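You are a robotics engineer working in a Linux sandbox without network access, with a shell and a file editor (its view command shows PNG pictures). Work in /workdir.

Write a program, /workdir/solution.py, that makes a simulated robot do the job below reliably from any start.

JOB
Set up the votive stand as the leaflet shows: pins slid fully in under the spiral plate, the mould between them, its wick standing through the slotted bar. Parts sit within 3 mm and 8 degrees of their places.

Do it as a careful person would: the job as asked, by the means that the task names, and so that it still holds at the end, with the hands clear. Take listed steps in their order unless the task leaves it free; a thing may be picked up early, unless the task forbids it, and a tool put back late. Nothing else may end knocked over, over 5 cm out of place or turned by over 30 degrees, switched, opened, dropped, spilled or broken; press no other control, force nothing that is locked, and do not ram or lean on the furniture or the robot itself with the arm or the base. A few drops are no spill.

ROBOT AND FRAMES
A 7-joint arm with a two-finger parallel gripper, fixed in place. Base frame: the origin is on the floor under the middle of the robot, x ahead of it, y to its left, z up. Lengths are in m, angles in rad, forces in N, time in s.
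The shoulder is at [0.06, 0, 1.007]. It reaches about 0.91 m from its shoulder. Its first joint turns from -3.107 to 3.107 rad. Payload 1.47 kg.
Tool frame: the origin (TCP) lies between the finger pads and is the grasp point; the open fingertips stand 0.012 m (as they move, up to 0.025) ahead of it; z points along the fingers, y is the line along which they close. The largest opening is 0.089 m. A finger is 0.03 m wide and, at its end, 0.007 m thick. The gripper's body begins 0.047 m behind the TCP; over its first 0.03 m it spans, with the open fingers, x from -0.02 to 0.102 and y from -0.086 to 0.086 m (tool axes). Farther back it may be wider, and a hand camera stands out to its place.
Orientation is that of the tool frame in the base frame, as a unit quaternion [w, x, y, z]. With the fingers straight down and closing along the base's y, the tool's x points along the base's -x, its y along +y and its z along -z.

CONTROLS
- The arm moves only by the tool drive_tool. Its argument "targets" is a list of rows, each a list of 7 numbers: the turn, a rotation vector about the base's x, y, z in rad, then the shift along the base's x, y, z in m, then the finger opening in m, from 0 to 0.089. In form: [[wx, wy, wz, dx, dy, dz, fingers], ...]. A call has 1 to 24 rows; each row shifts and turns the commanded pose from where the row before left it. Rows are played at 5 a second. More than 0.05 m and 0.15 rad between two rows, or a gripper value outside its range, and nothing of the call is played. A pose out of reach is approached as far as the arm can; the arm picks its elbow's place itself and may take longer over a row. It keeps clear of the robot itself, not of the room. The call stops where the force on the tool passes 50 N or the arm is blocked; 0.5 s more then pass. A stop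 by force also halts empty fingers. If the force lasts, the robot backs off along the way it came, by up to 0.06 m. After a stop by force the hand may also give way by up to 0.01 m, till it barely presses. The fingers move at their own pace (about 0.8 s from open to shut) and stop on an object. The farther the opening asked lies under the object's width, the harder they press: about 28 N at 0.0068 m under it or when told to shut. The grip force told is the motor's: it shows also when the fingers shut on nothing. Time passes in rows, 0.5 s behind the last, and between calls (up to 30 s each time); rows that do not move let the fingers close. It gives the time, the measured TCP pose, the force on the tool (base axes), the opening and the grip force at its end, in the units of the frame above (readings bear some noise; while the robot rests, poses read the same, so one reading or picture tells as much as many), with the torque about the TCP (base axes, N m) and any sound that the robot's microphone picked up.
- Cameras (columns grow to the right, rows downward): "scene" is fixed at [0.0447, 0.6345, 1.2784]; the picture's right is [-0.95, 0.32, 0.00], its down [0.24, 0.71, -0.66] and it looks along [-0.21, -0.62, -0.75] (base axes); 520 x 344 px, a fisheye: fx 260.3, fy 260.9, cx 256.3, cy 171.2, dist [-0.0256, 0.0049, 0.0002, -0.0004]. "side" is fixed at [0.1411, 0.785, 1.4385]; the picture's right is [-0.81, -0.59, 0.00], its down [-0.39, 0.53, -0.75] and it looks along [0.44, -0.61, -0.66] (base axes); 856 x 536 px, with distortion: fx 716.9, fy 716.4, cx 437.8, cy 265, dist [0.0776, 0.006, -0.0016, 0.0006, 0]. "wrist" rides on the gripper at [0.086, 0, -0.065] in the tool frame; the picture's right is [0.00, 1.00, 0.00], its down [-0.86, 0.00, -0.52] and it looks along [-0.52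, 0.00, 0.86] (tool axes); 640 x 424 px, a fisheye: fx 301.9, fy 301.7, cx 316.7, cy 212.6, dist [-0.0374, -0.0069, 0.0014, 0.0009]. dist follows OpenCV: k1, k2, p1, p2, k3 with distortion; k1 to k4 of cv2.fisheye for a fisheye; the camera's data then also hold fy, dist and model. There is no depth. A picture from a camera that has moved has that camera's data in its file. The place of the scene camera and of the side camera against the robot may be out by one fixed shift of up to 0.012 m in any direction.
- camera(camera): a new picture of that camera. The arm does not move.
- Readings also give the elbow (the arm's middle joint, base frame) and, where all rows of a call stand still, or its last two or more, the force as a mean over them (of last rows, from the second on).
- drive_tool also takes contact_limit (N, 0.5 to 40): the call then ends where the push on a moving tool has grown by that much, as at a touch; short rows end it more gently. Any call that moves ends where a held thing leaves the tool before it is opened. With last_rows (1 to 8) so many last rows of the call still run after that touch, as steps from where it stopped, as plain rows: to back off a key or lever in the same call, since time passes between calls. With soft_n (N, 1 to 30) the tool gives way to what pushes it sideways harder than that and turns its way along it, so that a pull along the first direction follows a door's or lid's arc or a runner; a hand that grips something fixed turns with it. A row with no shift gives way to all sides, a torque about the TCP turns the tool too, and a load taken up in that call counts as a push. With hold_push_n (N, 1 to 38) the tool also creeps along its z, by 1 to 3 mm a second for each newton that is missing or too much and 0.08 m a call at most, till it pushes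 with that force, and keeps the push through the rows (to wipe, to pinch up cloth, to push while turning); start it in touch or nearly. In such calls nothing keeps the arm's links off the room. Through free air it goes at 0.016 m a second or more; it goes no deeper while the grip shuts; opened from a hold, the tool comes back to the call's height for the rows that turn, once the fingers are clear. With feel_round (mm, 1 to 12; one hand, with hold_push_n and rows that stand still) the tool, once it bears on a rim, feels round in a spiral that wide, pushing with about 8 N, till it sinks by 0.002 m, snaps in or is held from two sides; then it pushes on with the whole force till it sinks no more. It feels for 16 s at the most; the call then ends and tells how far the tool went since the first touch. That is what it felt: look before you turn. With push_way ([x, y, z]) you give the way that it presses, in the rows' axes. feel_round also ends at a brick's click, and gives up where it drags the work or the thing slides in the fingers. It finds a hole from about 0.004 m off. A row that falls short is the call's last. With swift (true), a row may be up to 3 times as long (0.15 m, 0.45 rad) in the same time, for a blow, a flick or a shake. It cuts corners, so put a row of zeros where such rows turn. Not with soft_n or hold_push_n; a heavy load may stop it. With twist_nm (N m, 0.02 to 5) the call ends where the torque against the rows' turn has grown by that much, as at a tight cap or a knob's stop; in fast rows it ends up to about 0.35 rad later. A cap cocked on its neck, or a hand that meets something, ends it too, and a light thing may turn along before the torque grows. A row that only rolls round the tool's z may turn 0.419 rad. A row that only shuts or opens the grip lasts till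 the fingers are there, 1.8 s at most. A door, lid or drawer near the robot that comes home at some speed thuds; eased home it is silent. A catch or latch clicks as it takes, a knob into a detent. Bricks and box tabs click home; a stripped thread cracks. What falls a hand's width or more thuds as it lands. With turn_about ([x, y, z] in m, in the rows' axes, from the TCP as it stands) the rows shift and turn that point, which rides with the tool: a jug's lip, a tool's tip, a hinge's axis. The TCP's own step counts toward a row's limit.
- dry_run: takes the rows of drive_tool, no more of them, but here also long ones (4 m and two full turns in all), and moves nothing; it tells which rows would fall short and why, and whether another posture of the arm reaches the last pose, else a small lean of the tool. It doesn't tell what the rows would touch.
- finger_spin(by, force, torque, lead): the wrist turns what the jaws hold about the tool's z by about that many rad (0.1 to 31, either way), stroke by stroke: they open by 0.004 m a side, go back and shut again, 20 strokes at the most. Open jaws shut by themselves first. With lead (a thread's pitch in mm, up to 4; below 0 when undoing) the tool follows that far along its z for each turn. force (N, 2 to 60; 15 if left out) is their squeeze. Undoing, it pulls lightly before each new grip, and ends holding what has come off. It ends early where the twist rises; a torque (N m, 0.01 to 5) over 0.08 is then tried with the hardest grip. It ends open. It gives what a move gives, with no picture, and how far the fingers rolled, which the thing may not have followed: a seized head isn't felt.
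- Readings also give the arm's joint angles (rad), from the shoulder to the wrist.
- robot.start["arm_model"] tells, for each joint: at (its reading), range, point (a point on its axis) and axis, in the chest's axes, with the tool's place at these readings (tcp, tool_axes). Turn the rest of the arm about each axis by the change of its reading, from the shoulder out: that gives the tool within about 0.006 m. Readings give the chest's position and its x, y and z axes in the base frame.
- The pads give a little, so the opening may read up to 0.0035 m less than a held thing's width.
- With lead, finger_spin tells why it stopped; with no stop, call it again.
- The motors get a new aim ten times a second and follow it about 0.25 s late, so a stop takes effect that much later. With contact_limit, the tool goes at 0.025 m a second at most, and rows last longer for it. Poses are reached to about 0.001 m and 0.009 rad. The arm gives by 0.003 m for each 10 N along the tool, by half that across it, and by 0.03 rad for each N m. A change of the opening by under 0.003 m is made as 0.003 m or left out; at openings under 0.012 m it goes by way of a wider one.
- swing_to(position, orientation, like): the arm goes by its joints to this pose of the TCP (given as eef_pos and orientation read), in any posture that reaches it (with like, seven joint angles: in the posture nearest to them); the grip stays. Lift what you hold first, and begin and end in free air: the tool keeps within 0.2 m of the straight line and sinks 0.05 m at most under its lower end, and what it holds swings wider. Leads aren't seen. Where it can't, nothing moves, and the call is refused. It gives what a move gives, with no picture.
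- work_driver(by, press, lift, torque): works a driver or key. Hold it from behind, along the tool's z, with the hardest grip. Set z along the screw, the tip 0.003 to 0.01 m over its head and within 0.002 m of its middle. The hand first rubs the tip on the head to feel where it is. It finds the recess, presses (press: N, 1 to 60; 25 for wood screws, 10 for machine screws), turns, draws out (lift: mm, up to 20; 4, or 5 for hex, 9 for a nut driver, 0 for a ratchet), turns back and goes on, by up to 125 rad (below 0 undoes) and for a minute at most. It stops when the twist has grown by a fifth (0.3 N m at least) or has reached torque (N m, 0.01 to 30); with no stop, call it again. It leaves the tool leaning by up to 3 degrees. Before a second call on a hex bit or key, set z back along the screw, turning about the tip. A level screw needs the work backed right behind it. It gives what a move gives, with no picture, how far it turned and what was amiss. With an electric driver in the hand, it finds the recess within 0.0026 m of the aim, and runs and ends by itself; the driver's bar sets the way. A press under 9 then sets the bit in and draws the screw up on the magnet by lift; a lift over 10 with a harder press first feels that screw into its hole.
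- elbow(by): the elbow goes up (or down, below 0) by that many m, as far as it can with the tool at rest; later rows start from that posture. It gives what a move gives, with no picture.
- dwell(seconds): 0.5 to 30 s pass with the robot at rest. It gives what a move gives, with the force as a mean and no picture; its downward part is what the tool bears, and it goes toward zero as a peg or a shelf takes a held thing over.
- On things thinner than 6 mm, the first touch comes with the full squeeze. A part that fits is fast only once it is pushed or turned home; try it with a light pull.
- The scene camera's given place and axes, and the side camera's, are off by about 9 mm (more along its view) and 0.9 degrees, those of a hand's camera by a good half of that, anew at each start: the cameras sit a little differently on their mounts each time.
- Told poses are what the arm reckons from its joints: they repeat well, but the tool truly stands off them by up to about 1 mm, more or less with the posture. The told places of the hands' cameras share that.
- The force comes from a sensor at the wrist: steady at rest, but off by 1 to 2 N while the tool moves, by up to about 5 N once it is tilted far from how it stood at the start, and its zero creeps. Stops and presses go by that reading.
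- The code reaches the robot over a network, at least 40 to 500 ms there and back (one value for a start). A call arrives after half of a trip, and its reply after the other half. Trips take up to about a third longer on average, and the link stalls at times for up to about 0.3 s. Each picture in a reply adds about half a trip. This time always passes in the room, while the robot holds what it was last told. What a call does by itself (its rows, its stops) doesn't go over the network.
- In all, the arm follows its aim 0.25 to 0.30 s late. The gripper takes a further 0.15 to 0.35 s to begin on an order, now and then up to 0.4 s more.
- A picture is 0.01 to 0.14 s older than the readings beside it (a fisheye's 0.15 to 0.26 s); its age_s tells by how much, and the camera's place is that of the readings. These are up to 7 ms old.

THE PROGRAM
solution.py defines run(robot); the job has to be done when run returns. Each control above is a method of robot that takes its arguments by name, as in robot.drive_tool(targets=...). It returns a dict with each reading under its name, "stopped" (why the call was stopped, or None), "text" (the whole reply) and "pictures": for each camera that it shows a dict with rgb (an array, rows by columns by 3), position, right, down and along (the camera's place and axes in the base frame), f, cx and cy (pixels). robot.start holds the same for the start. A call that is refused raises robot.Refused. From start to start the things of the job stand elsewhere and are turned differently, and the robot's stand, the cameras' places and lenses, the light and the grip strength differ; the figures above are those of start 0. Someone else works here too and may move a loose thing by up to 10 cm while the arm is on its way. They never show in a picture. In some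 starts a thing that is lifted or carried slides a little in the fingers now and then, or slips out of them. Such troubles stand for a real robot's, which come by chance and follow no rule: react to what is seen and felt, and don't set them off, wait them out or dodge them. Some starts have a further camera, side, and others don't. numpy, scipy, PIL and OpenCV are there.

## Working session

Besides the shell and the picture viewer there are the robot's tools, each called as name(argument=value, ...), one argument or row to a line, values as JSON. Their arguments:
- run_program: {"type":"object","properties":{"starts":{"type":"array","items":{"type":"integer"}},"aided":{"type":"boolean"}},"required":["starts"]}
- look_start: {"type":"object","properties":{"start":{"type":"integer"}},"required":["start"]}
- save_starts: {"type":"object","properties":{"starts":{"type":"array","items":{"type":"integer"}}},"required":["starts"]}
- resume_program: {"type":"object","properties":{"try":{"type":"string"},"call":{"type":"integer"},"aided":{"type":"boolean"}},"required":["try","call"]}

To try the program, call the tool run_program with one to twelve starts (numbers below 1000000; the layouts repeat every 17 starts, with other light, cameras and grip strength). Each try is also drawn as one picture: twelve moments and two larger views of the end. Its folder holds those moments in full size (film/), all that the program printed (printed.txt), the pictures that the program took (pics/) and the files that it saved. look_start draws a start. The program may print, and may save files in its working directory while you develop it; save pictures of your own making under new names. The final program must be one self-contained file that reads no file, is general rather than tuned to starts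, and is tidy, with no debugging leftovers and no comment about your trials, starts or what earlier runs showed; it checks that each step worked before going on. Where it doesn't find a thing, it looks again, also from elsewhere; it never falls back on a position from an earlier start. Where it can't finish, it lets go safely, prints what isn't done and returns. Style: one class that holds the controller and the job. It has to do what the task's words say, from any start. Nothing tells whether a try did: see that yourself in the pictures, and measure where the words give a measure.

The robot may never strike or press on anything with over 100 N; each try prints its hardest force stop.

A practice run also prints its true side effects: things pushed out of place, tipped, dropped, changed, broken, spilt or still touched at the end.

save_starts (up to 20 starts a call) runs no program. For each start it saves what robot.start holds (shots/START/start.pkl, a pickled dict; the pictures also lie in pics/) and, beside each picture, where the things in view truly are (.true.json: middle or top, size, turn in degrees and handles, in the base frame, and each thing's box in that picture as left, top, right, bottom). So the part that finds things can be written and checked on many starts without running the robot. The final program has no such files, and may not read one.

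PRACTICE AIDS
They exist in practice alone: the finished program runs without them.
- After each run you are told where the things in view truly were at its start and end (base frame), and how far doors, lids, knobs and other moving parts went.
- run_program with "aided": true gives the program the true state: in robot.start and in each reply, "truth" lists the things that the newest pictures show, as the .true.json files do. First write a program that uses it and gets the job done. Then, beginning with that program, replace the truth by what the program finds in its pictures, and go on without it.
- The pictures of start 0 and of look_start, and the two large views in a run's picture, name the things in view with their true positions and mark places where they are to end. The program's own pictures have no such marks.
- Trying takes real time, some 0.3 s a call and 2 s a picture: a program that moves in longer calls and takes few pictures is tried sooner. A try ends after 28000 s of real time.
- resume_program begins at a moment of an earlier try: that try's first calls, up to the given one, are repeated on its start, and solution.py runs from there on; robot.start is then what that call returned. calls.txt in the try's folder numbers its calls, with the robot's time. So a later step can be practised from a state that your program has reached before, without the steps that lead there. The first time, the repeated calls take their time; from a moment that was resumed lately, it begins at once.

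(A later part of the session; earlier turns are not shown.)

View /workdir/runs/030_start47/film.png

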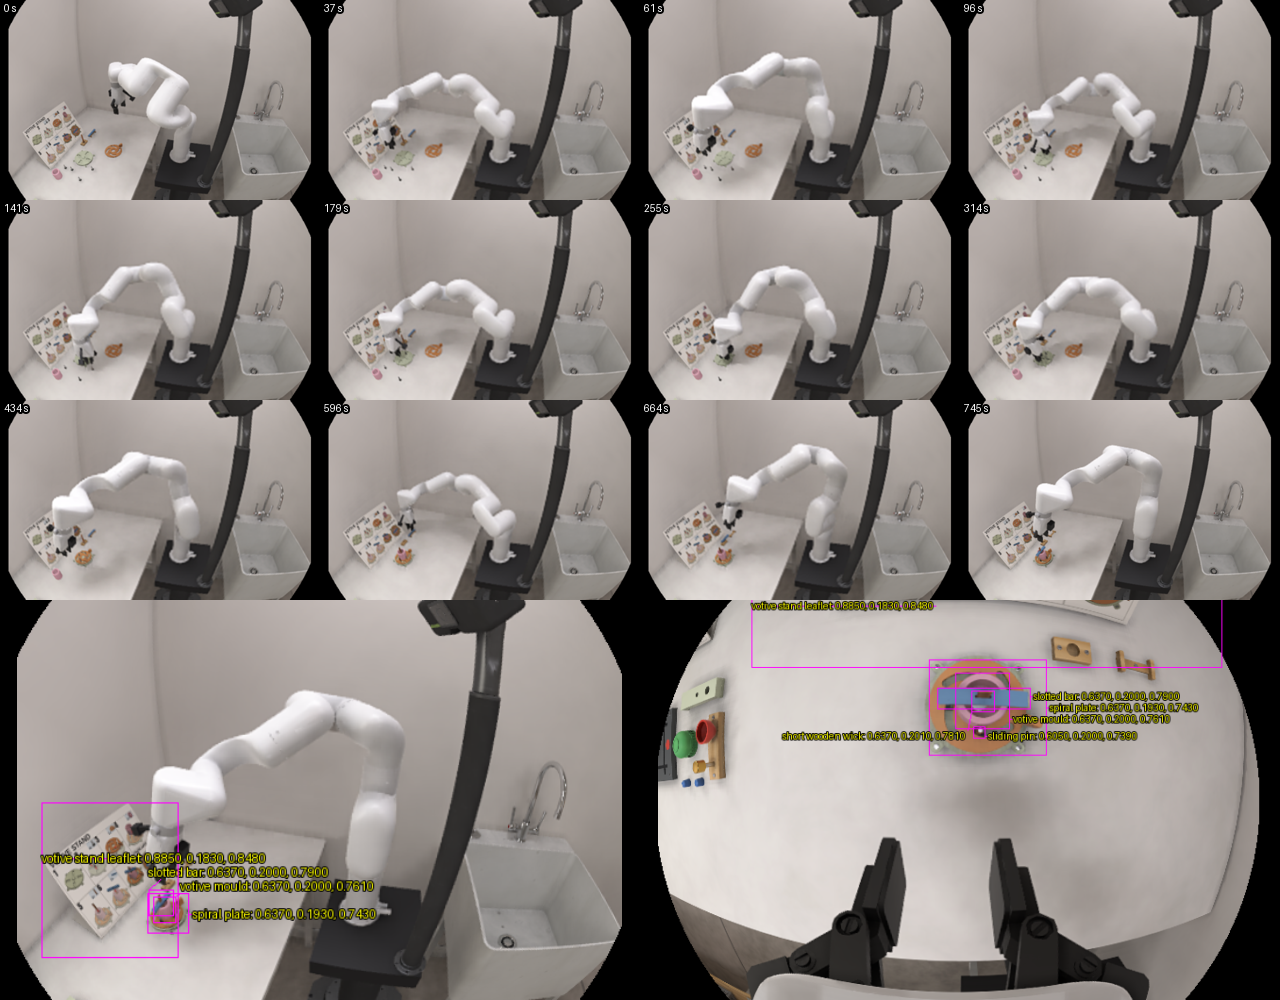

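View /workdir/runs/030_start51/film.png

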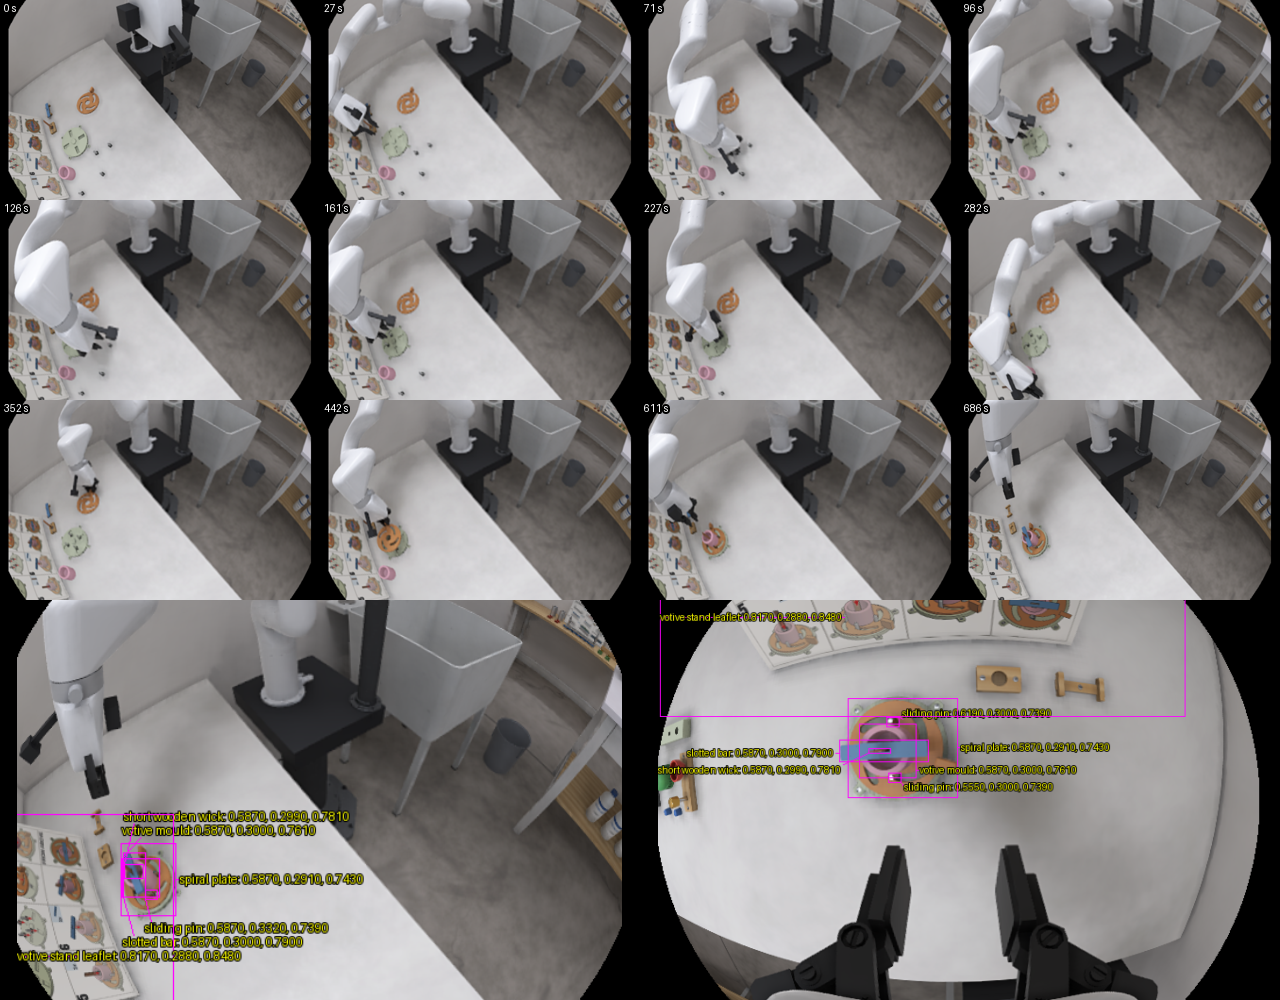

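run_program(
  starts=[53,54,55,56,57,58,59,60,61,62,63,64],
)

```text
start 53: the program ran to its end; ended at 664 s after 416 calls; force stops 0; side effects: none; picture: runs/031_start53/film.png
truly, at the start (base frame, m): sliding pin middle [0.627, 0.399, 0.736], turned -56.0 degrees; sliding pin middle [0.509, 0.401, 0.736], turned -107.0 degrees; sliding pin middle [0.475, 0.328, 0.736], turned -112.0 degrees; sliding pin middle [0.641, 0.434, 0.736], turned -82.0 degrees; spiral plate middle [0.445, 0.071, 0.733], turned 70.0 degrees; votive mould middle [0.705, 0.436, 0.745], turned 106.0 degrees; short wooden wick middle [0.672, 0.125, 0.763], turned -90.0 degrees; slotted bar middle [0.672, 0.008, 0.735], turned -88.0 degrees
truly, at the end (base frame, m): sliding pin middle [0.619, 0.25, 0.739], turned 0.0 degrees; sliding pin middle [0.555, 0.25, 0.739], turned -88.0 degrees; sliding pin middle [0.587, 0.219, 0.739], turned -88.0 degrees; sliding pin middle [0.587, 0.282, 0.739], turned 0.0 degrees; spiral plate middle [0.586, 0.242, 0.743], turned -92.0 degrees; votive mould middle [0.587, 0.25, 0.761], turned 97.0 degrees; short wooden wick middle [0.587, 0.25, 0.781], turned -89.0 degrees; slotted bar middle [0.587, 0.25, 0.79], turned -89.0 degrees; votive stand leaflet middle [0.87, 0.228, 0.848], turned -91.0 degrees
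The votive stand is set up.

start 54: the program ran to its end; ended at 634 s after 395 calls; force stops 0; side effects: none; picture: runs/031_start54/film.png
truly, at the start (base frame, m): sliding pin middle [0.619, 0.373, 0.736], turned -33.0 degrees; sliding pin middle [0.628, 0.451, 0.736], turned 68.0 degrees; sliding pin middle [0.558, 0.393, 0.736], turned -125.0 degrees; sliding pin middle [0.435, 0.325, 0.736], turned 162.0 degrees; spiral plate middle [0.419, 0.153, 0.733], turned 149.0 degrees; votive mould middle [0.72, 0.425, 0.745], turned 102.0 degrees; short wooden wick middle [0.672, 0.125, 0.763], turned -90.0 degrees; slotted bar middle [0.672, 0.015, 0.735], turned -90.0 degrees
truly, at the end (base frame, m): sliding pin middle [0.587, 0.218, 0.739], turned 0.0 degrees; sliding pin middle [0.587, 0.282, 0.739], turned 92.0 degrees; sliding pin middle [0.619, 0.25, 0.739], turned -90.0 degrees; sliding pin middle [0.555, 0.25, 0.739], turned 179.0 degrees; spiral plate middle [0.586, 0.242, 0.743], turned -92.0 degrees; votive mould middle [0.586, 0.25, 0.761], turned 83.0 degrees; short wooden wick middle [0.587, 0.25, 0.781], turned -90.0 degrees; slotted bar middle [0.587, 0.25, 0.79], turned -89.0 degrees; votive stand leaflet middle [0.831, 0.153, 0.848], turned -93.0 degrees
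The votive stand is set up.

start 55: the program ran to its end; ended at 643 s after 400 calls; force stops 0; side effects: none; picture: runs/031_start55/film.png
truly, at the start (base frame, m): sliding pin middle [0.503, 0.308, 0.736], turned -91.0 degrees; sliding pin middle [0.588, 0.32, 0.736], turned -121.0 degrees; sliding pin middle [0.657, 0.305, 0.736], turned -50.0 degrees; sliding pin middle [0.644, 0.344, 0.736], turned 13.0 degrees; spiral plate middle [0.464, 0.058, 0.733], turned -137.0 degrees; votive mould middle [0.753, 0.309, 0.745], turned 120.0 degrees; short wooden wick middle [0.722, 0.075, 0.763], turned -90.0 degrees; slotted bar middle [0.722, -0.035, 0.735], turned -90.0 degrees; weight pin middle [0.582, 0.63, 0.754], turned 90.0 degrees
truly, at the end (base frame, m): sliding pin middle [0.637, 0.232, 0.739], turned -88.0 degrees; sliding pin middle [0.669, 0.2, 0.739], turned -90.0 degrees; sliding pin middle [0.637, 0.169, 0.739], turned -88.0 degrees; sliding pin middle [0.605, 0.201, 0.739], turned 0.0 degrees; spiral plate middle [0.637, 0.192, 0.743], turned -92.0 degrees; votive mould middle [0.636, 0.2, 0.761], turned 121.0 degrees; short wooden wick middle [0.636, 0.2, 0.781], turned -90.0 degrees; slotted bar middle [0.636, 0.2, 0.79], turned -89.0 degrees; votive stand leaflet middle [0.926, 0.178, 0.848], turned -91.0 degrees
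The votive stand is set up.

start 56: the program ran to its end; ended at 748 s after 403 calls; force stops 0; side effects: none; picture: runs/031_start56/film.png
truly, at the start (base frame, m): sliding pin middle [0.444, 0.337, 0.736], turned -125.0 degrees; sliding pin middle [0.531, 0.413, 0.736], turned -52.0 degrees; sliding pin middle [0.73, 0.337, 0.736], turned -49.0 degrees; sliding pin middle [0.622, 0.434, 0.736], turned -113.0 degrees; spiral plate middle [0.488, 0.109, 0.733], turned -139.0 degrees; votive mould middle [0.739, 0.446, 0.745], turned 91.0 degrees; short wooden wick middle [0.722, 0.175, 0.763], turned -90.0 degrees; slotted bar middle [0.722, 0.065, 0.735], turned -90.0 degrees
truly, at the end (base frame, m): sliding pin middle [0.637, 0.332, 0.739], turned -180.0 degrees; sliding pin middle [0.605, 0.3, 0.739], turned -91.0 degrees; sliding pin middle [0.637, 0.268, 0.739], turned 0.0 degrees; sliding pin middle [0.669, 0.3, 0.739], turned 0.0 degrees; spiral plate middle [0.636, 0.291, 0.743], turned -92.0 degrees; votive mould middle [0.637, 0.299, 0.761], turned 79.0 degrees; short wooden wick middle [0.637, 0.3, 0.781], turned -90.0 degrees; slotted bar middle [0.637, 0.299, 0.79], turned -88.0 degrees; votive stand leaflet middle [0.885, 0.379, 0.848], turned -92.0 degrees
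The votive stand is set up.

start 57: the program ran to its end; ended at 706 s after 405 calls; force stops 0; side effects: none; picture: runs/031_start57/film.png
truly, at the start (base frame, m): sliding pin middle [0.454, 0.274, 0.736], turned -93.0 degrees; sliding pin middle [0.58, 0.3, 0.736], turned -74.0 degrees; sliding pin middle [0.47, 0.316, 0.736], turned -123.0 degrees; sliding pin middle [0.524, 0.343, 0.736], turned 111.0 degrees; spiral plate middle [0.44, 0.06, 0.733], turned -9.0 degrees; votive mould middle [0.643, 0.365, 0.745], turned 103.0 degrees; short wooden wick middle [0.672, 0.075, 0.763], turned -90.0 degrees; slotted bar middle [0.672, -0.035, 0.735], turned -90.0 degrees
truly, at the end (base frame, m): sliding pin middle [0.619, 0.2, 0.739], turned -89.0 degrees; sliding pin middle [0.587, 0.168, 0.739], turned -93.0 degrees; sliding pin middle [0.587, 0.232, 0.739], turned -179.0 degrees; sliding pin middle [0.555, 0.2, 0.739], turned 89.0 degrees; spiral plate middle [0.587, 0.192, 0.743], turned -92.0 degrees; votive mould middle [0.586, 0.2, 0.761], turned 88.0 degrees; short wooden wick middle [0.587, 0.2, 0.781], turned -90.0 degrees; slotted bar middle [0.587, 0.2, 0.79], turned -90.0 degrees; votive stand leaflet middle [0.805, 0.088, 0.848], turned -86.0 degrees
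The votive stand is set up.

start 58: the program ran to its end; ended at 722 s after 435 calls; force stops 0; side effects: none; picture: runs/031_start58/film.png
truly, at the start (base frame, m): sliding pin middle [0.42, 0.376, 0.736], turned 63.0 degrees; sliding pin middle [0.508, 0.45, 0.736], turned -72.0 degrees; sliding pin middle [0.503, 0.395, 0.736], turned -129.0 degrees; sliding pin middle [0.47, 0.485, 0.736], turned 48.0 degrees; spiral plate middle [0.488, 0.122, 0.733], turned -74.0 degrees; votive mould middle [0.676, 0.448, 0.745], turned 156.0 degrees; short wooden wick middle [0.672, 0.175, 0.763], turned -90.0 degrees; slotted bar middle [0.672, 0.065, 0.735], turned -90.0 degrees
truly, at the end (base frame, m): sliding pin middle [0.555, 0.3, 0.739], turned 1.0 degrees; sliding pin middle [0.619, 0.3, 0.739], turned -90.0 degrees; sliding pin middle [0.587, 0.268, 0.739], turned -180.0 degrees; sliding pin middle [0.587, 0.332, 0.739], turned 0.0 degrees; spiral plate middle [0.587, 0.293, 0.743], turned -92.0 degrees; votive mould middle [0.587, 0.3, 0.761], turned 160.0 degrees; short wooden wick middle [0.587, 0.3, 0.781], turned -90.0 degrees; slotted bar middle [0.587, 0.3, 0.79], turned -90.0 degrees; votive stand leaflet middle [0.846, 0.289, 0.848], turned -93.0 degrees
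Setback: the mould is no longer where it was.
The votive stand is set up.

start 59: the program ran to its end; ended at 628 s after 390 calls; force stops 0; side effects: none; picture: runs/031_start59/film.png
truly, at the start (base frame, m): sliding pin middle [0.436, 0.345, 0.736], turned -67.0 degrees; sliding pin middle [0.412, 0.457, 0.736], turned -106.0 degrees; sliding pin middle [0.552, 0.436, 0.736], turned -111.0 degrees; sliding pin middle [0.698, 0.505, 0.736], turned -116.0 degrees; spiral plate middle [0.459, 0.128, 0.733], turned -81.0 degrees; votive mould middle [0.654, 0.444, 0.745], turned 116.0 degrees; short wooden wick middle [0.672, 0.175, 0.763], turned -90.0 degrees; slotted bar middle [0.672, 0.065, 0.735], turned -90.0 degrees
truly, at the end (base frame, m): sliding pin middle [0.619, 0.3, 0.739], turned 0.0 degrees; sliding pin middle [0.587, 0.332, 0.739], turned 179.0 degrees; sliding pin middle [0.587, 0.268, 0.739], turned -87.0 degrees; sliding pin middle [0.555, 0.3, 0.739], turned -180.0 degrees; spiral plate middle [0.587, 0.292, 0.743], turned -92.0 degrees; votive mould middle [0.587, 0.3, 0.761], turned 106.0 degrees; short wooden wick middle [0.588, 0.3, 0.781], turned -90.0 degrees; slotted bar middle [0.587, 0.3, 0.79], turned -90.0 degrees; votive stand leaflet middle [0.835, 0.387, 0.848], turned -86.0 degrees
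The votive stand is set up.

start 60: the program ran to its end; ended at 739 s after 487 calls; force stops 0; side effects: none; picture: runs/031_start60/film.png
truly, at the start (base frame, m): sliding pin middle [0.572, 0.354, 0.736], turned -104.0 degrees; sliding pin middle [0.516, 0.38, 0.736], turned -120.0 degrees; sliding pin middle [0.631, 0.347, 0.736], turned 62.0 degrees; sliding pin middle [0.71, 0.38, 0.736], turned -47.0 degrees; spiral plate middle [0.486, 0.119, 0.733], turned -81.0 degrees; votive mould middle [0.817, 0.35, 0.745], turned -176.0 degrees; short wooden wick middle [0.722, 0.075, 0.763], turned -90.0 degrees; slotted bar middle [0.722, -0.035, 0.735], turned -90.0 degrees
truly, at the end (base frame, m): sliding pin middle [0.669, 0.2, 0.739], turned -90.0 degrees; sliding pin middle [0.637, 0.232, 0.739], turned -180.0 degrees; sliding pin middle [0.637, 0.169, 0.739], turned 90.0 degrees; sliding pin middle [0.605, 0.201, 0.739], turned -90.0 degrees; spiral plate middle [0.637, 0.192, 0.743], turned -92.0 degrees; votive mould middle [0.637, 0.201, 0.761], turned -158.0 degrees; short wooden wick middle [0.637, 0.201, 0.781], turned -90.0 degrees; slotted bar middle [0.637, 0.2, 0.79], turned -92.0 degrees; votive stand leaflet middle [0.898, 0.069, 0.848], turned -97.0 degrees
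Setback: the pin does not go into its place.
The votive stand is set up.

start 61: the program ran to its end; ended at 648 s after 391 calls; force stops 0; side effects: none; picture: runs/031_start61/film.png
truly, at the start (base frame, m): sliding pin middle [0.552, 0.374, 0.736], turned -63.0 degrees; sliding pin middle [0.535, 0.425, 0.736], turned -93.0 degrees; sliding pin middle [0.522, 0.339, 0.736], turned -90.0 degrees; sliding pin middle [0.664, 0.387, 0.736], turned -83.0 degrees; spiral plate middle [0.496, 0.044, 0.733], turned -85.0 degrees; votive mould middle [0.708, 0.474, 0.745], turned 8.0 degrees; short wooden wick middle [0.722, 0.125, 0.763], turned -90.0 degrees; slotted bar middle [0.722, 0.015, 0.735], turned -90.0 degrees
truly, at the end (base frame, m): sliding pin middle [0.605, 0.25, 0.739], turned -88.0 degrees; sliding pin middle [0.637, 0.282, 0.739], turned -90.0 degrees; sliding pin middle [0.669, 0.25, 0.739], turned -87.0 degrees; sliding pin middle [0.637, 0.219, 0.739], turned -88.0 degrees; spiral plate middle [0.637, 0.242, 0.743], turned -92.0 degrees; votive mould middle [0.637, 0.25, 0.761], turned 3.0 degrees; short wooden wick middle [0.637, 0.25, 0.781], turned -90.0 degrees; slotted bar middle [0.637, 0.25, 0.79], turned -89.0 degrees; votive stand leaflet middle [0.855, 0.253, 0.848], turned -90.0 degrees
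The votive stand is set up.

start 62: the program ran to its end; ended at 634 s after 407 calls; force stops 0; side effects: none; picture: runs/031_start62/film.png
truly, at the start (base frame, m): sliding pin middle [0.471, 0.295, 0.736], turned -128.0 degrees; sliding pin middle [0.453, 0.397, 0.736], turned -150.0 degrees; sliding pin middle [0.514, 0.416, 0.736], turned -71.0 degrees; sliding pin middle [0.637, 0.503, 0.736], turned 92.0 degrees; spiral plate middle [0.479, 0.08, 0.733], turned -80.0 degrees; votive mould middle [0.663, 0.408, 0.745], turned 9.0 degrees; short wooden wick middle [0.672, 0.175, 0.763], turned -90.0 degrees; slotted bar middle [0.672, 0.065, 0.735], turned -90.0 degrees
truly, at the end (base frame, m): sliding pin middle [0.587, 0.269, 0.739], turned -89.0 degrees; sliding pin middle [0.555, 0.3, 0.739], turned 180.0 degrees; sliding pin middle [0.619, 0.3, 0.739], turned -90.0 degrees; sliding pin middle [0.587, 0.332, 0.739], turned 89.0 degrees; spiral plate middle [0.587, 0.292, 0.743], turned -92.0 degrees; votive mould middle [0.587, 0.3, 0.761], turned 6.0 degrees; short wooden wick middle [0.588, 0.3, 0.781], turned -90.0 degrees; slotted bar middle [0.587, 0.3, 0.79], turned -89.0 degrees; votive stand leaflet middle [0.861, 0.366, 0.848], turned -87.0 degrees
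The votive stand is set up.

start 63: the program ran to its end; ended at 675 s after 419 calls; force stops 0; side effects: none; picture: runs/031_start63/film.png
truly, at the start (base frame, m): sliding pin middle [0.614, 0.248, 0.736], turned -98.0 degrees; sliding pin middle [0.422, 0.214, 0.736], turned -115.0 degrees; sliding pin middle [0.66, 0.29, 0.736], turned -69.0 degrees; sliding pin middle [0.565, 0.328, 0.736], turned -100.0 degrees; spiral plate middle [0.46, -0.065, 0.733], turned 25.0 degrees; votive mould middle [0.647, 0.356, 0.745], turned 83.0 degrees; short wooden wick middle [0.672, 0.025, 0.763], turned -90.0 degrees; slotted bar middle [0.672, -0.085, 0.735], turned -90.0 degrees; weight pin middle [0.532, 0.58, 0.754], turned 90.0 degrees; register cone middle [0.502, 0.645, 0.73], turned 90.0 degrees; small funnel middle [0.587, 0.58, 0.745], turned 90.0 degrees
truly, at the end (base frame, m): sliding pin middle [0.587, 0.118, 0.739], turned -89.0 degrees; sliding pin middle [0.555, 0.151, 0.739], turned -90.0 degrees; sliding pin middle [0.619, 0.15, 0.739], turned 1.0 degrees; sliding pin middle [0.587, 0.183, 0.739], turned -90.0 degrees; spiral plate middle [0.587, 0.141, 0.743], turned -92.0 degrees; votive mould middle [0.587, 0.149, 0.761], turned 76.0 degrees; short wooden wick middle [0.587, 0.15, 0.781], turned -90.0 degrees; slotted bar middle [0.586, 0.15, 0.79], turned -92.0 degrees; votive stand leaflet middle [0.833, 0.223, 0.848], turned -88.0 degrees; weight pin middle [0.532, 0.58, 0.754], turned 90.0 degrees; small funnel middle [0.587, 0.58, 0.745], turned 90.0 degrees
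Setback: the mould is no longer where it was.
The votive stand is set up.

start 64: the program ran to its end; ended at 658 s after 409 calls; force stops 0; side effects: none; picture: runs/031_start64/film.png
truly, at the start (base frame, m): sliding pin middle [0.56, 0.355, 0.736], turned 105.0 degrees; sliding pin middle [0.704, 0.327, 0.736], turned -82.0 degrees; sliding pin middle [0.532, 0.254, 0.736], turned -66.0 degrees; sliding pin middle [0.653, 0.317, 0.736], turned -81.0 degrees; spiral plate middle [0.48, 0.056, 0.733], turned -103.0 degrees; votive mould middle [0.706, 0.404, 0.745], turned 81.0 degrees; short wooden wick middle [0.722, 0.075, 0.763], turned -90.0 degrees; slotted bar middle [0.722, -0.035, 0.735], turned -90.0 degrees
truly, at the end (base frame, m): sliding pin middle [0.637, 0.232, 0.739], turned 90.0 degrees; sliding pin middle [0.605, 0.2, 0.739], turned -89.0 degrees; sliding pin middle [0.669, 0.2, 0.739], turned 1.0 degrees; sliding pin middle [0.637, 0.168, 0.739], turned -90.0 degrees; spiral plate middle [0.637, 0.192, 0.743], turned -92.0 degrees; votive mould middle [0.637, 0.201, 0.761], turned 67.0 degrees; short wooden wick middle [0.637, 0.201, 0.781], turned -90.0 degrees; slotted bar middle [0.637, 0.2, 0.79], turned -89.0 degrees; votive stand leaflet middle [0.885, 0.183, 0.848], turned -91.0 degrees
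The votive stand is set up.
```

View /workdir/runs/031_start60/film.png

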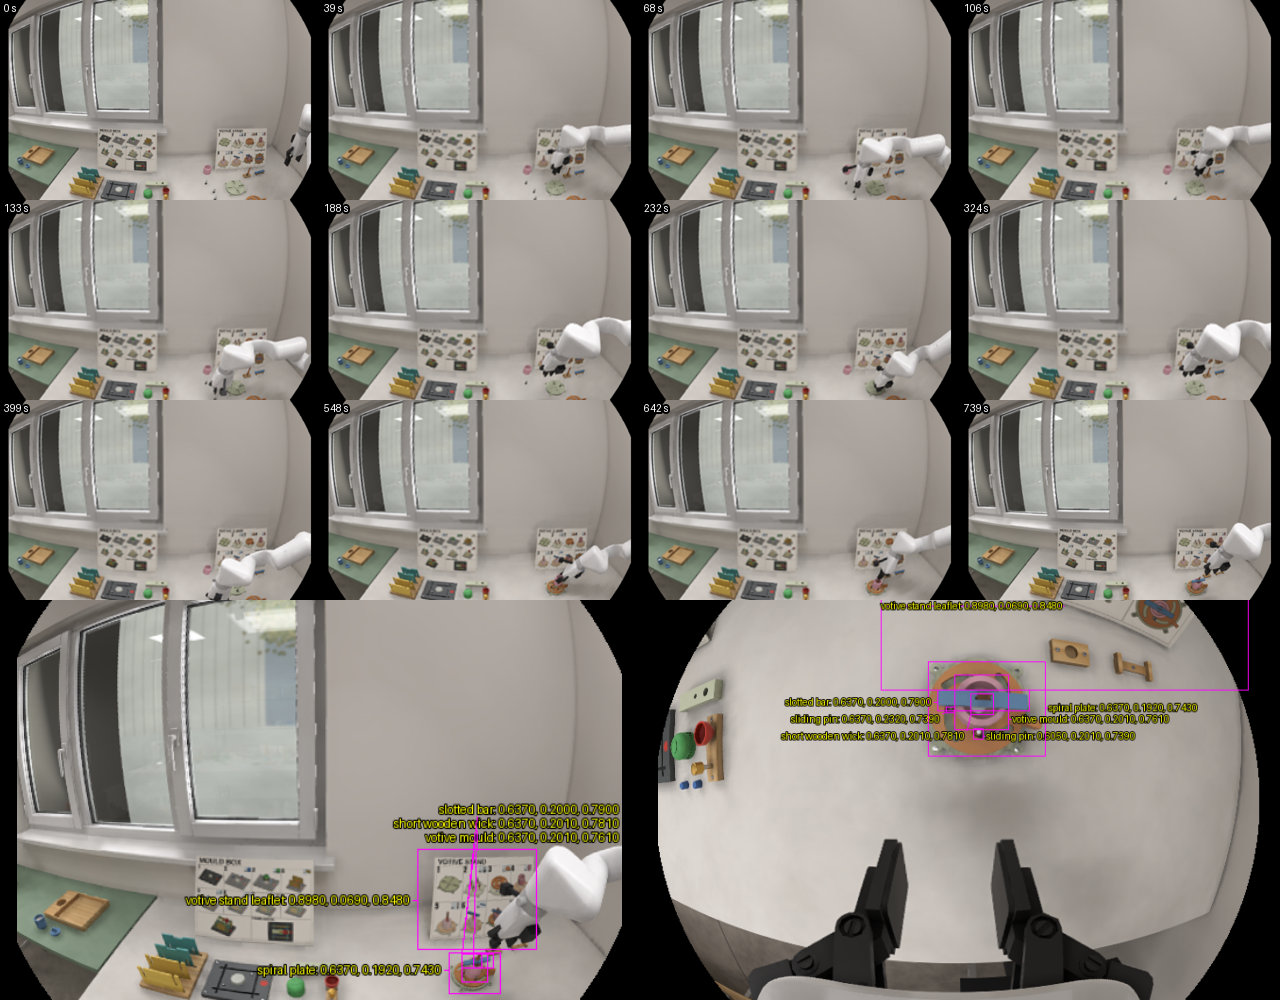

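```bash
cd /workdir && ls runs/031_start60 | head; for d in runs/030_* runs/031_*; do echo "$d: $(grep -v '^$' $d/printed.txt | tr '\n' '|' | cut -c1-300)"; done; grep -n "does not go into its place" solution.py; head -5 runs/031_start60/calls.txt
```

```text
calls.txt
film
film.png
pics
printed.txt
solution.py
runs/030_start41: The votive stand is set up.|
runs/030_start42: The votive stand is set up.|
runs/030_start43: The votive stand is set up.|
runs/030_start44: The votive stand is set up.|
runs/030_start45: The votive stand is set up.|
runs/030_start46: The votive stand is set up.|
runs/030_start47: Setback: the bar slipped from the fingers.|The votive stand is set up.|
runs/030_start48: Setback: the pin slipped from the fingers.|Setback: the mould is no longer where it was.|The votive stand is set up.|
runs/030_start49: Setback: the pin slipped from the fingers.|Setback: the pin slipped from the fingers.|The votive stand is set up.|
runs/030_start50: The votive stand is set up.|
runs/030_start51: Setback: the plate slipped from the fingers.|The votive stand is set up.|
runs/030_start52: The votive stand is set up.|
runs/031_start53: The votive stand is set up.|
runs/031_start54: The votive stand is set up.|
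runs/031_start55: The votive stand is set up.|
runs/031_start56: The votive stand is set up.|
runs/031_start57: The votive stand is set up.|
runs/031_start58: Setback: the mould is no longer where it was.|The votive stand is set up.|
runs/031_start59: The votive stand is set up.|
runs/031_start60: Setback: the pin does not go into its place.|The votive stand is set up.|
runs/031_start61: The votive stand is set up.|
runs/031_start62: The votive stand is set up.|
runs/031_start63: Setback: the mould is no longer where it was.|The votive stand is set up.|
runs/031_start64: The votive stand is set up.|
1405:            raise RuntimeError(f"the {item.name} does not go into its place")
1 2.0 s drive_tool
2 4.8 s drive_tool
3 8.1 s swing_to
4 9.5 s drive_tool
5 10.6 s swing_to
```

```bash
cd /workdir && sed -n 1290,1440p solution.py; ls runs/031_start60/pics | grep png | tr '\n' ' '; echo; awk '$2>150 && $2<345' runs/031_start60/calls.txt | awk '{printf "%s:%s:%s ", $1,$2,substr($4,1,2)}'
```

```text
        goal, drop = pose @ inv(self.held.pose), self.over(pose)
        if drop > 6:
            self.drive(frame(z=drop) @ goal, 10.0)
            if self.shift([0, 0, -drop], 4.0, contact_limit=4):
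                self.shift([0, 0, 3])
                goal = at_height(goal, self.tool[2, 3])
        self.settle(goal, keys, (3.0 if self.held.name == "pin" else 1.0, 1.0, 5.0))

    def over(self, seat):
        """How high the held part is over a pose."""
        return (self.tool @ self.held.pose - seat)[2, 3]

    def let_go(self):
        """Opens the fingers and draws them clear; returns the part as it was left."""
        item = item_of(self.held.name, self.tool @ self.held.pose)
        self.held = None
        self.set_fingers(PARTS[item.name].gape)
        self.shift(35 * way_out(self.tool), 8.0)
        return item

    def approach(self, seat, height):
        """Carries the part to a height over its seat; returns the seat as seen from there."""
        self.travel(frame(z=height) @ seat @ inv(self.held.pose))
        return self.aim_at(seat)

    def aim_at(self, seat):
        """A seat as seen in one picture with the held part, which takes out the arm's error in its posture."""
        view = self.look()
        self.track(view)
        anchor = self.built.get("plate", item_of("base", self.base))
        screens = placed(self.tool, solid_of(self.held))
        screens += [solid for item in self.built.values() if item is not anchor for solid in solid_of(item)]
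        seen, support = refine([view], anchor.name, anchor.pose, [1, 1, 0, 0, 0, 0.3], screens, reaches=(3, 1.5))
        return seen @ inv(anchor.pose) @ seat if support > 0.4 else seat

    def feel_in(self, seat, height, shifts, force, within):
        """Lowers the part from a height onto its seat, trying it a little aside while it stops too high."""
        for x, y in shifts:
            self.hover(seat @ frame(x, y, height))
            if self.shift([0, 0, -8 - self.over(seat)], 1.0, contact_limit=force) and self.over(seat) < within:
                return True
            self.shift([0, 0, max(2, height - self.over(seat))], 5.0)
            self.track(self.look())
        return False

    def put_pin(self, seat, spin):
        """Sets a pin into its slot a little way out, then slides it in until the slot's end has stopped it twice."""
        seat = self.approach(seat @ frame(4, yaw=spin), 18)
        outward = (seat @ frame(yaw=-spin))[:3, 0]
        shifts = [apply(frame(yaw=-spin), [0, aside, 0])[:2] for aside in (0, 0.5, -0.5, 0.9, -0.9, 1.3, -1.3)]
        return (self.feel_in(seat, 10, shifts, 2.5, 5.0)
                and all(self.shift(-way * outward, 0.5, contact_limit=3) for way in (11, 7)))

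    def put_plate(self, seat, spin):
        """Lowers the plate so that the pins stand in the inner ends of its slots."""
        seat = self.approach(seat @ frame(yaw=spin - 1), 39)
        return self.feel_in(seat, 29, AROUND, 3.0, 3.5)

    def put_mould(self, seat, spin):
        """Lowers the mould between the pins, then centres it on the plate."""
        seat = seat @ frame(yaw=spin)
        if not self.feel_in(self.approach(seat, 30), 24, AROUND, 3.0, 6.0):
            return False
        seen = self.aim_at(seat)
        self.hover(frame(z=self.over(seen) + 1) @ seen)
        return True

    def put_wick(self, seat, spin):
        """Stands the wick in the recess of the mould's floor."""
        seat = self.approach(frame(*(self.built["mould"].pose - seat)[:2, 3] / 2) @ seat @ frame(yaw=spin), 54)
        self.hover(frame(z=12) @ seat)
        self.track(self.look())
        return self.feel_in(seat, 7, AROUND[:3], 2.0, 1.4) or self.feel_in(seat, 8, AROUND[:1], 2.0, 7.0)

    def put_bar(self, seat, spin):
        """Threads the bar's slot over the top of the wick, then brings the two to the middle."""
        top = self.built["wick"].pose @ frame(z=WICK_HEIGHT - 5)
        aim = frame(*top[:2, 3], seat[2, 3], yaw_of(seat) + wrap(yaw_of(top) - yaw_of(seat), 180) + spin)
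        seen = self.approach(aim, 44)
        if not self.feel_in(seen, 39, [(0, 0), (0, 0.8), (0, -0.8), (1.5, 0), (-1.5, 0)], 1.5, 5.0):
            return False
        self.hover(frame(*(seat - aim)[:2, 3], self.over(seen) + 1) @ seen)
        return True

    def set_down(self):
        """Puts the held part on a free spot of the bench, upright if the grasp allows."""
        cost, rest = resting(self.held.name, inv(self.held.pose))
        obstacles, options = self.obstacles(), []
        for spot in lattice(range(-180, 31, 30), range(-210, 181, 30), [0]) + self.base[:3, 3] if cost < np.inf else ():
            for turn in (-90, -45, 45, 90):
                tool = frame(*spot, bearing(spot - SHOULDER) + turn) @ rest
                if in_reach(tool, 40) and in_reach(frame(z=70) @ tool):
                    gap = min(clearance(placed(tool, solid_of(self.held)), obstacles), 50)
                    if gap > 15 and self.room(tool, self.width, obstacles) > 15:
                        remote = max(0, norm((spot - SHOULDER)[:2]) - 520)
                        way = apart(tool, self.tool) / 8 + abs(turn - twist(self.tool)) / 20
                        options.append((way + remote / 2 - gap / 2 + 3 * self.setbacks * self.random.random(), tool))
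        if options:
            self.travel(frame(z=12) @ min(options, key=lambda option: option[0])[1])
        self.lower()

    def lower(self):
        """Lowers the held part until it touches something, and leaves it there."""
        lowest, _ = heights(placed(self.tool, solid_of(self.held)))
        self.shift([0, 0, self.base[2, 3] - 10 - lowest], 2.0, contact_limit=3)
        self.lost.append(self.let_go())

    # ------------------------------------------------------------ the job

    def fit(self, step, item, grasp, spin):
        self.take(item, grasp)
        if abs(self.width - PARTS[item.name].width) > 2.5:
            raise RuntimeError(f"the {item.name} is askew in the fingers")
        self.track(self.look())
        if not getattr(self, "put_" + item.name)(self.base @ PLACES[step], spin):
            raise RuntimeError(f"the {item.name} does not go into its place")
        self.let_go()
        self.built[step] = item_of(item.name, self.base @ PLACES[step])
        self.fittings[step] += 1
        self.setbacks = 0

    def missing(self):
        return [step for step in STEPS if step not in self.built]

    def on_stand(self):
        """The loose parts that lie on the stand or against it, from the lowest layer up."""
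        zone = placed(self.base, drum(64, 0, 200))
        return sorted((item for item in self.loose if item.stray and clearance(solid_of(item), zone) < 0),
                      key=lambda item: LAYERS[item.name])

    def build(self):
        """Works towards the first step that is not done."""
        step = self.missing()[0]
        name = STEPS[step]
        for later in [later for later in self.built if LAYERS[STEPS[later]] > LAYERS[name]]:
            self.loose.append(item_of(STEPS[later], self.built.pop(later).pose, stray=True))
        if not self.on_stand():
            self.survey()
        waiting = sorted((item for item in self.loose if item.name == name), key=lambda it: -apart(it.pose, self.base))
        if not self.on_stand() + waiting:
            raise RuntimeError(f"no {name} is in sight")
        item = (self.on_stand() or waiting)[-1]
        plan = item.name == name and len(self.on_stand()) < 2 and self.plan_fitting(item, step)
        if plan:
            self.fit(step, item, *plan)
        elif (grasp := self.plan_rescue(item)) is not None:
            self.take(item, grasp)
        else:
            self.drag(item)

    def advance(self):
000_scene.png 000_side.png 000_wrist.png 010_wrist.png 013_wrist.png 017_wrist.png 021_wrist.png 025_wrist.png 028_wrist.png 032_wrist.png 036_wrist.png 039_wrist.png 043_wrist.png 046_wrist.png 052_wrist.png 055_wrist.png 062_wrist.png 066_wrist.png 080_wrist.png 084_wrist.png 088_wrist.png 092_wrist.png 095_wrist.png 102_wrist.png 105_wrist.png 112_wrist.png 116_wrist.png 129_wrist.png 132_wrist.png 136_wrist.png 139_wrist.png 146_wrist.png 151_wrist.png 154_wrist.png 162_wrist.png 165_wrist.png 177_wrist.png 184_wrist.png 189_wrist.png 198_wrist.png 204_wrist.png 210_wrist.png 216_wrist.png 225_wrist.png 228_wrist.png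 232_wrist.png 235_wrist.png 238_wrist.png 241_wrist.png 245_wrist.png 248_wrist.png 251_wrist.png 255_wrist.png 259_wrist.png 262_wrist.png 272_wrist.png 275_wrist.png 287_wrist.png 290_wrist.png 294_wrist.png 298_wrist.png 301_wrist.png 305_wrist.png 309_wrist.png 321_wrist.png 324_wrist.png 335_wrist.png 338_wrist.png 342_wrist.png 346_wrist.png 349_wrist.png 353_wrist.png 356_wrist.png 363_wrist.png 366_wrist.png 379_wrist.png 382_wrist.png 385_wrist.png 388_wrist.png 392_wrist.png 396_wrist.png 399_wrist.png 408_wrist.png 412_wrist.png 419_wrist.png 428_wrist.png 432_wrist.png 435_wrist.png 441_wrist.png 444_wrist.png 448_wrist.png 452_wrist.png 455_wrist.png 458_wrist.png 464_wrist.png 467_wrist.png 474_wrist.png 487_wrist.png 490_wrist.png 493_wrist.png 496_wrist.png 499_wrist.png 504_wrist.png 507_wrist.png 513_wrist.png 517_wrist.png 530_wrist.png 533_wrist.png 536_wrist.png 
95:150.1:dr 96:151.2:dr 97:152.0:dr 98:155.1:dr 99:157.8:dr 100:159.5:dr 101:160.9:dr 102:162.5:dr 103:165.5:dr 104:166.6:dw 105:166.7:ca 106:171.6:dr 107:172.7:dw 108:172.7:ca 109:177.6:dr 110:178.7:dw 111:178.8:ca 112:183.5:dr 113:184.6:dw 114:184.7:ca 115:187.5:dr 116:189.5:dr 117:191.2:sw 118:193.2:dr 119:194.3:dw 120:194.4:ca 121:197.6:dr 122:201.1:dr 123:202.2:dw 124:202.3:ca 125:203.4:dr 126:204.4:dw 127:204.5:ca 128:205.4:dr 129:206.2:dr 130:208.7:dr 131:210.5:dr 132:211.5:dr 133:212.6:dw 134:212.7:ca 135:216.8:dr 136:217.9:dw 137:218.0:ca 138:218.9:dr 139:219.9:dr 140:220.7:dr 141:221.5:dr 142:222.3:dr 143:223.2:dr 144:224.0:dr 145:225.9:dr 146:226.7:dr 147:227.8:dw 148:227.9:ca 149:228.9:dr 150:229.7:dr 151:231.8:dr 152:232.7:dr 153:233.8:dw 154:233.8:ca 155:234.7:dr 156:236.5:dr 157:237.3:dr 158:238.4:dw 159:238.5:ca 160:239.4:dr 161:240.2:dr 162:241.1:dr 163:241.9:dr 164:243.9:dr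 165:244.7:dr 166:245.8:dw 167:245.8:ca 168:246.8:dr 169:247.6:dr 170:249.7:dr 171:250.6:dr 172:251.6:dw 173:251.7:ca 174:252.6:dr 175:253.4:dr 176:255.2:dr 177:256.0:dr 178:257.1:dw 179:257.1:ca 180:258.1:dr 181:259.9:dr 182:260.7:dr 183:261.8:dw 184:261.9:ca 185:266.0:dr 186:268.1:dr 187:269.5:dr 188:271.1:dr 189:272.1:dr 190:276.6:dr 191:277.6:dw 192:277.7:ca 193:281.4:dr 194:282.5:dw 195:282.6:ca 196:286.3:dr 197:287.4:dw 198:287.4:ca 199:290.9:dr 200:292.0:dw 201:292.1:ca 202:295.6:dr 203:296.6:dw 204:296.7:ca 205:301.2:dr 206:302.3:dw 207:302.3:ca 208:307.2:dr 209:308.3:dw 210:308.4:ca 211:313.3:dr 212:314.4:dw 213:314.4:ca 214:319.2:dr 215:320.2:dw 216:320.3:ca 217:323.0:dr 218:324.1:dw 219:324.2:ca 220:327.3:dr 221:330.6:dr 222:331.6:dw 223:331.7:ca 224:332.8:dr 225:333.9:dw 226:333.9:ca 227:334.8:dr 228:335.6:dr 229:336.5:dr 230:337.3:dr 231:339.5:dr 232:341.3:dr 233:342.3:dr 234:343.4:dw 235:343.5:ca 
```

```bash
cd /workdir && python3 -c "
import cv2, numpy as np
ids=[139,146,151,154,162,165,177,184,189,198,204,210,216,225,228,232,235,238,241,245]
ims=[]
for i in ids:
    im=cv2.imread(f'runs/031_start60/pics/{i:03d}_wrist.png')
    c=cv2.resize(im[150:400,190:450],None,fx=1.15,fy=1.15,interpolation=cv2.INTER_CUBIC)
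    cv2.putText(c,str(i),(4,16),0,0.55,(0,0,255),2)
    ims.append(c)
cv2.imwrite('dev/m60.png',np.vstack([np.hstack(ims[k:k+5]) for k in range(0,20,5)]))
"
```

```text
(no output)
```

View /workdir/dev/m60.png

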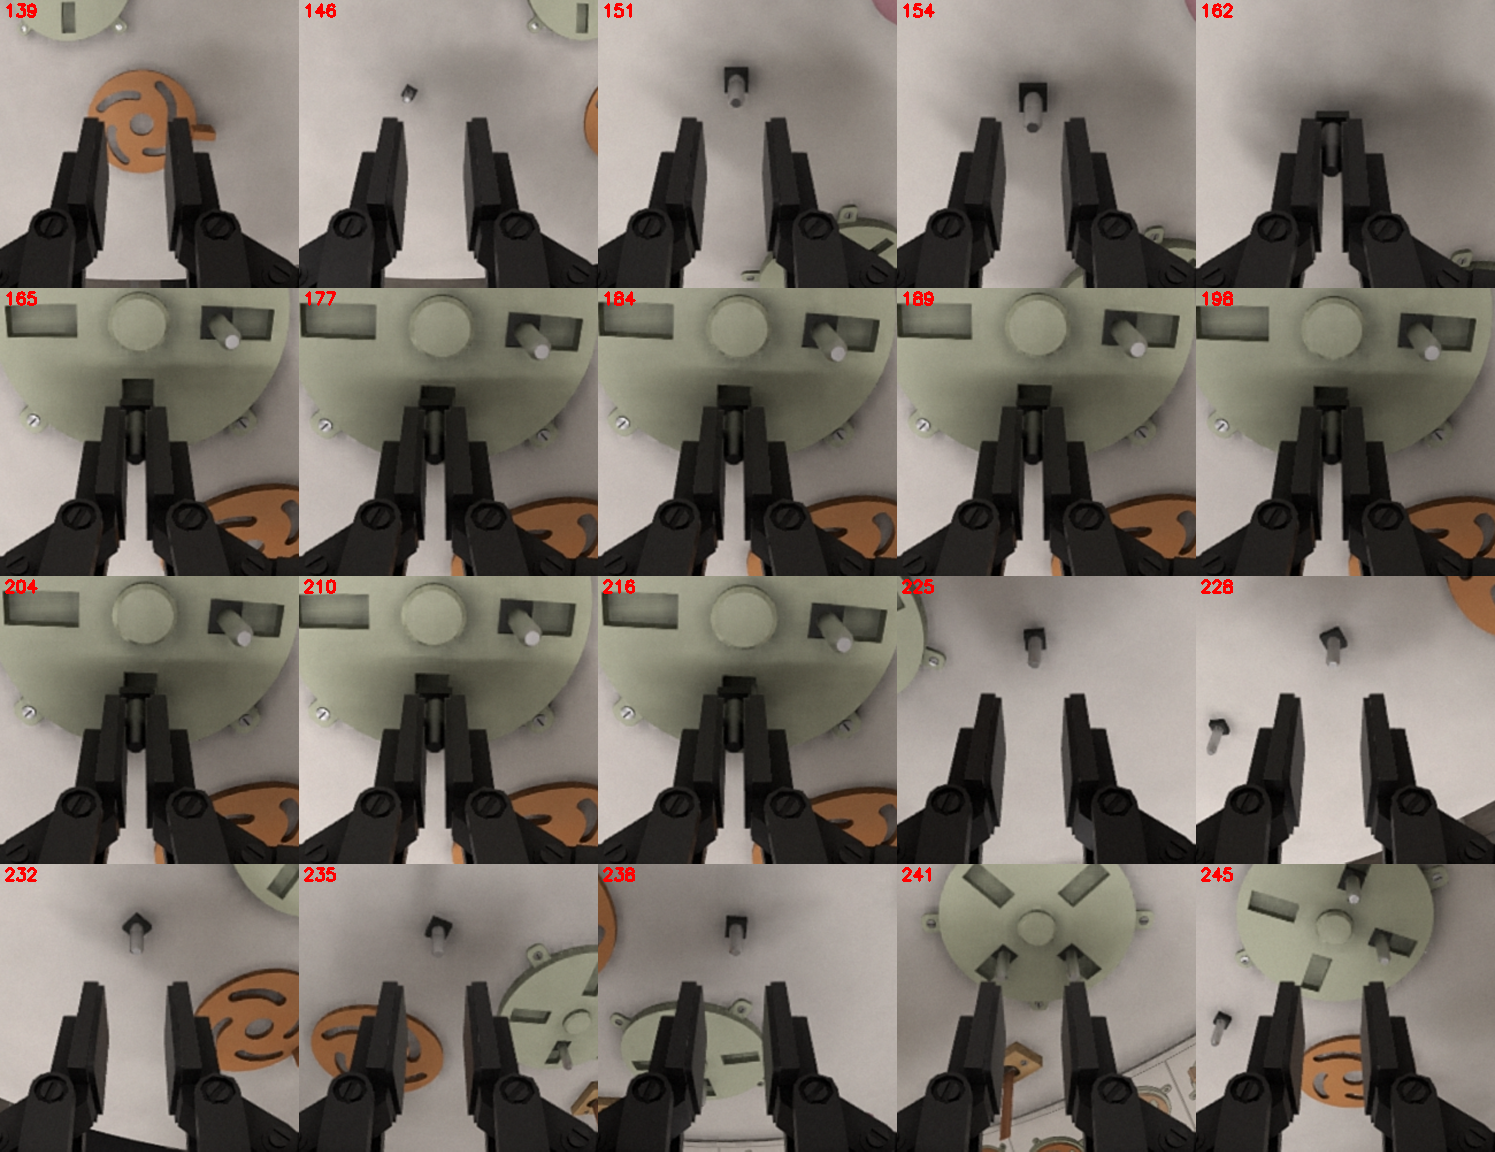

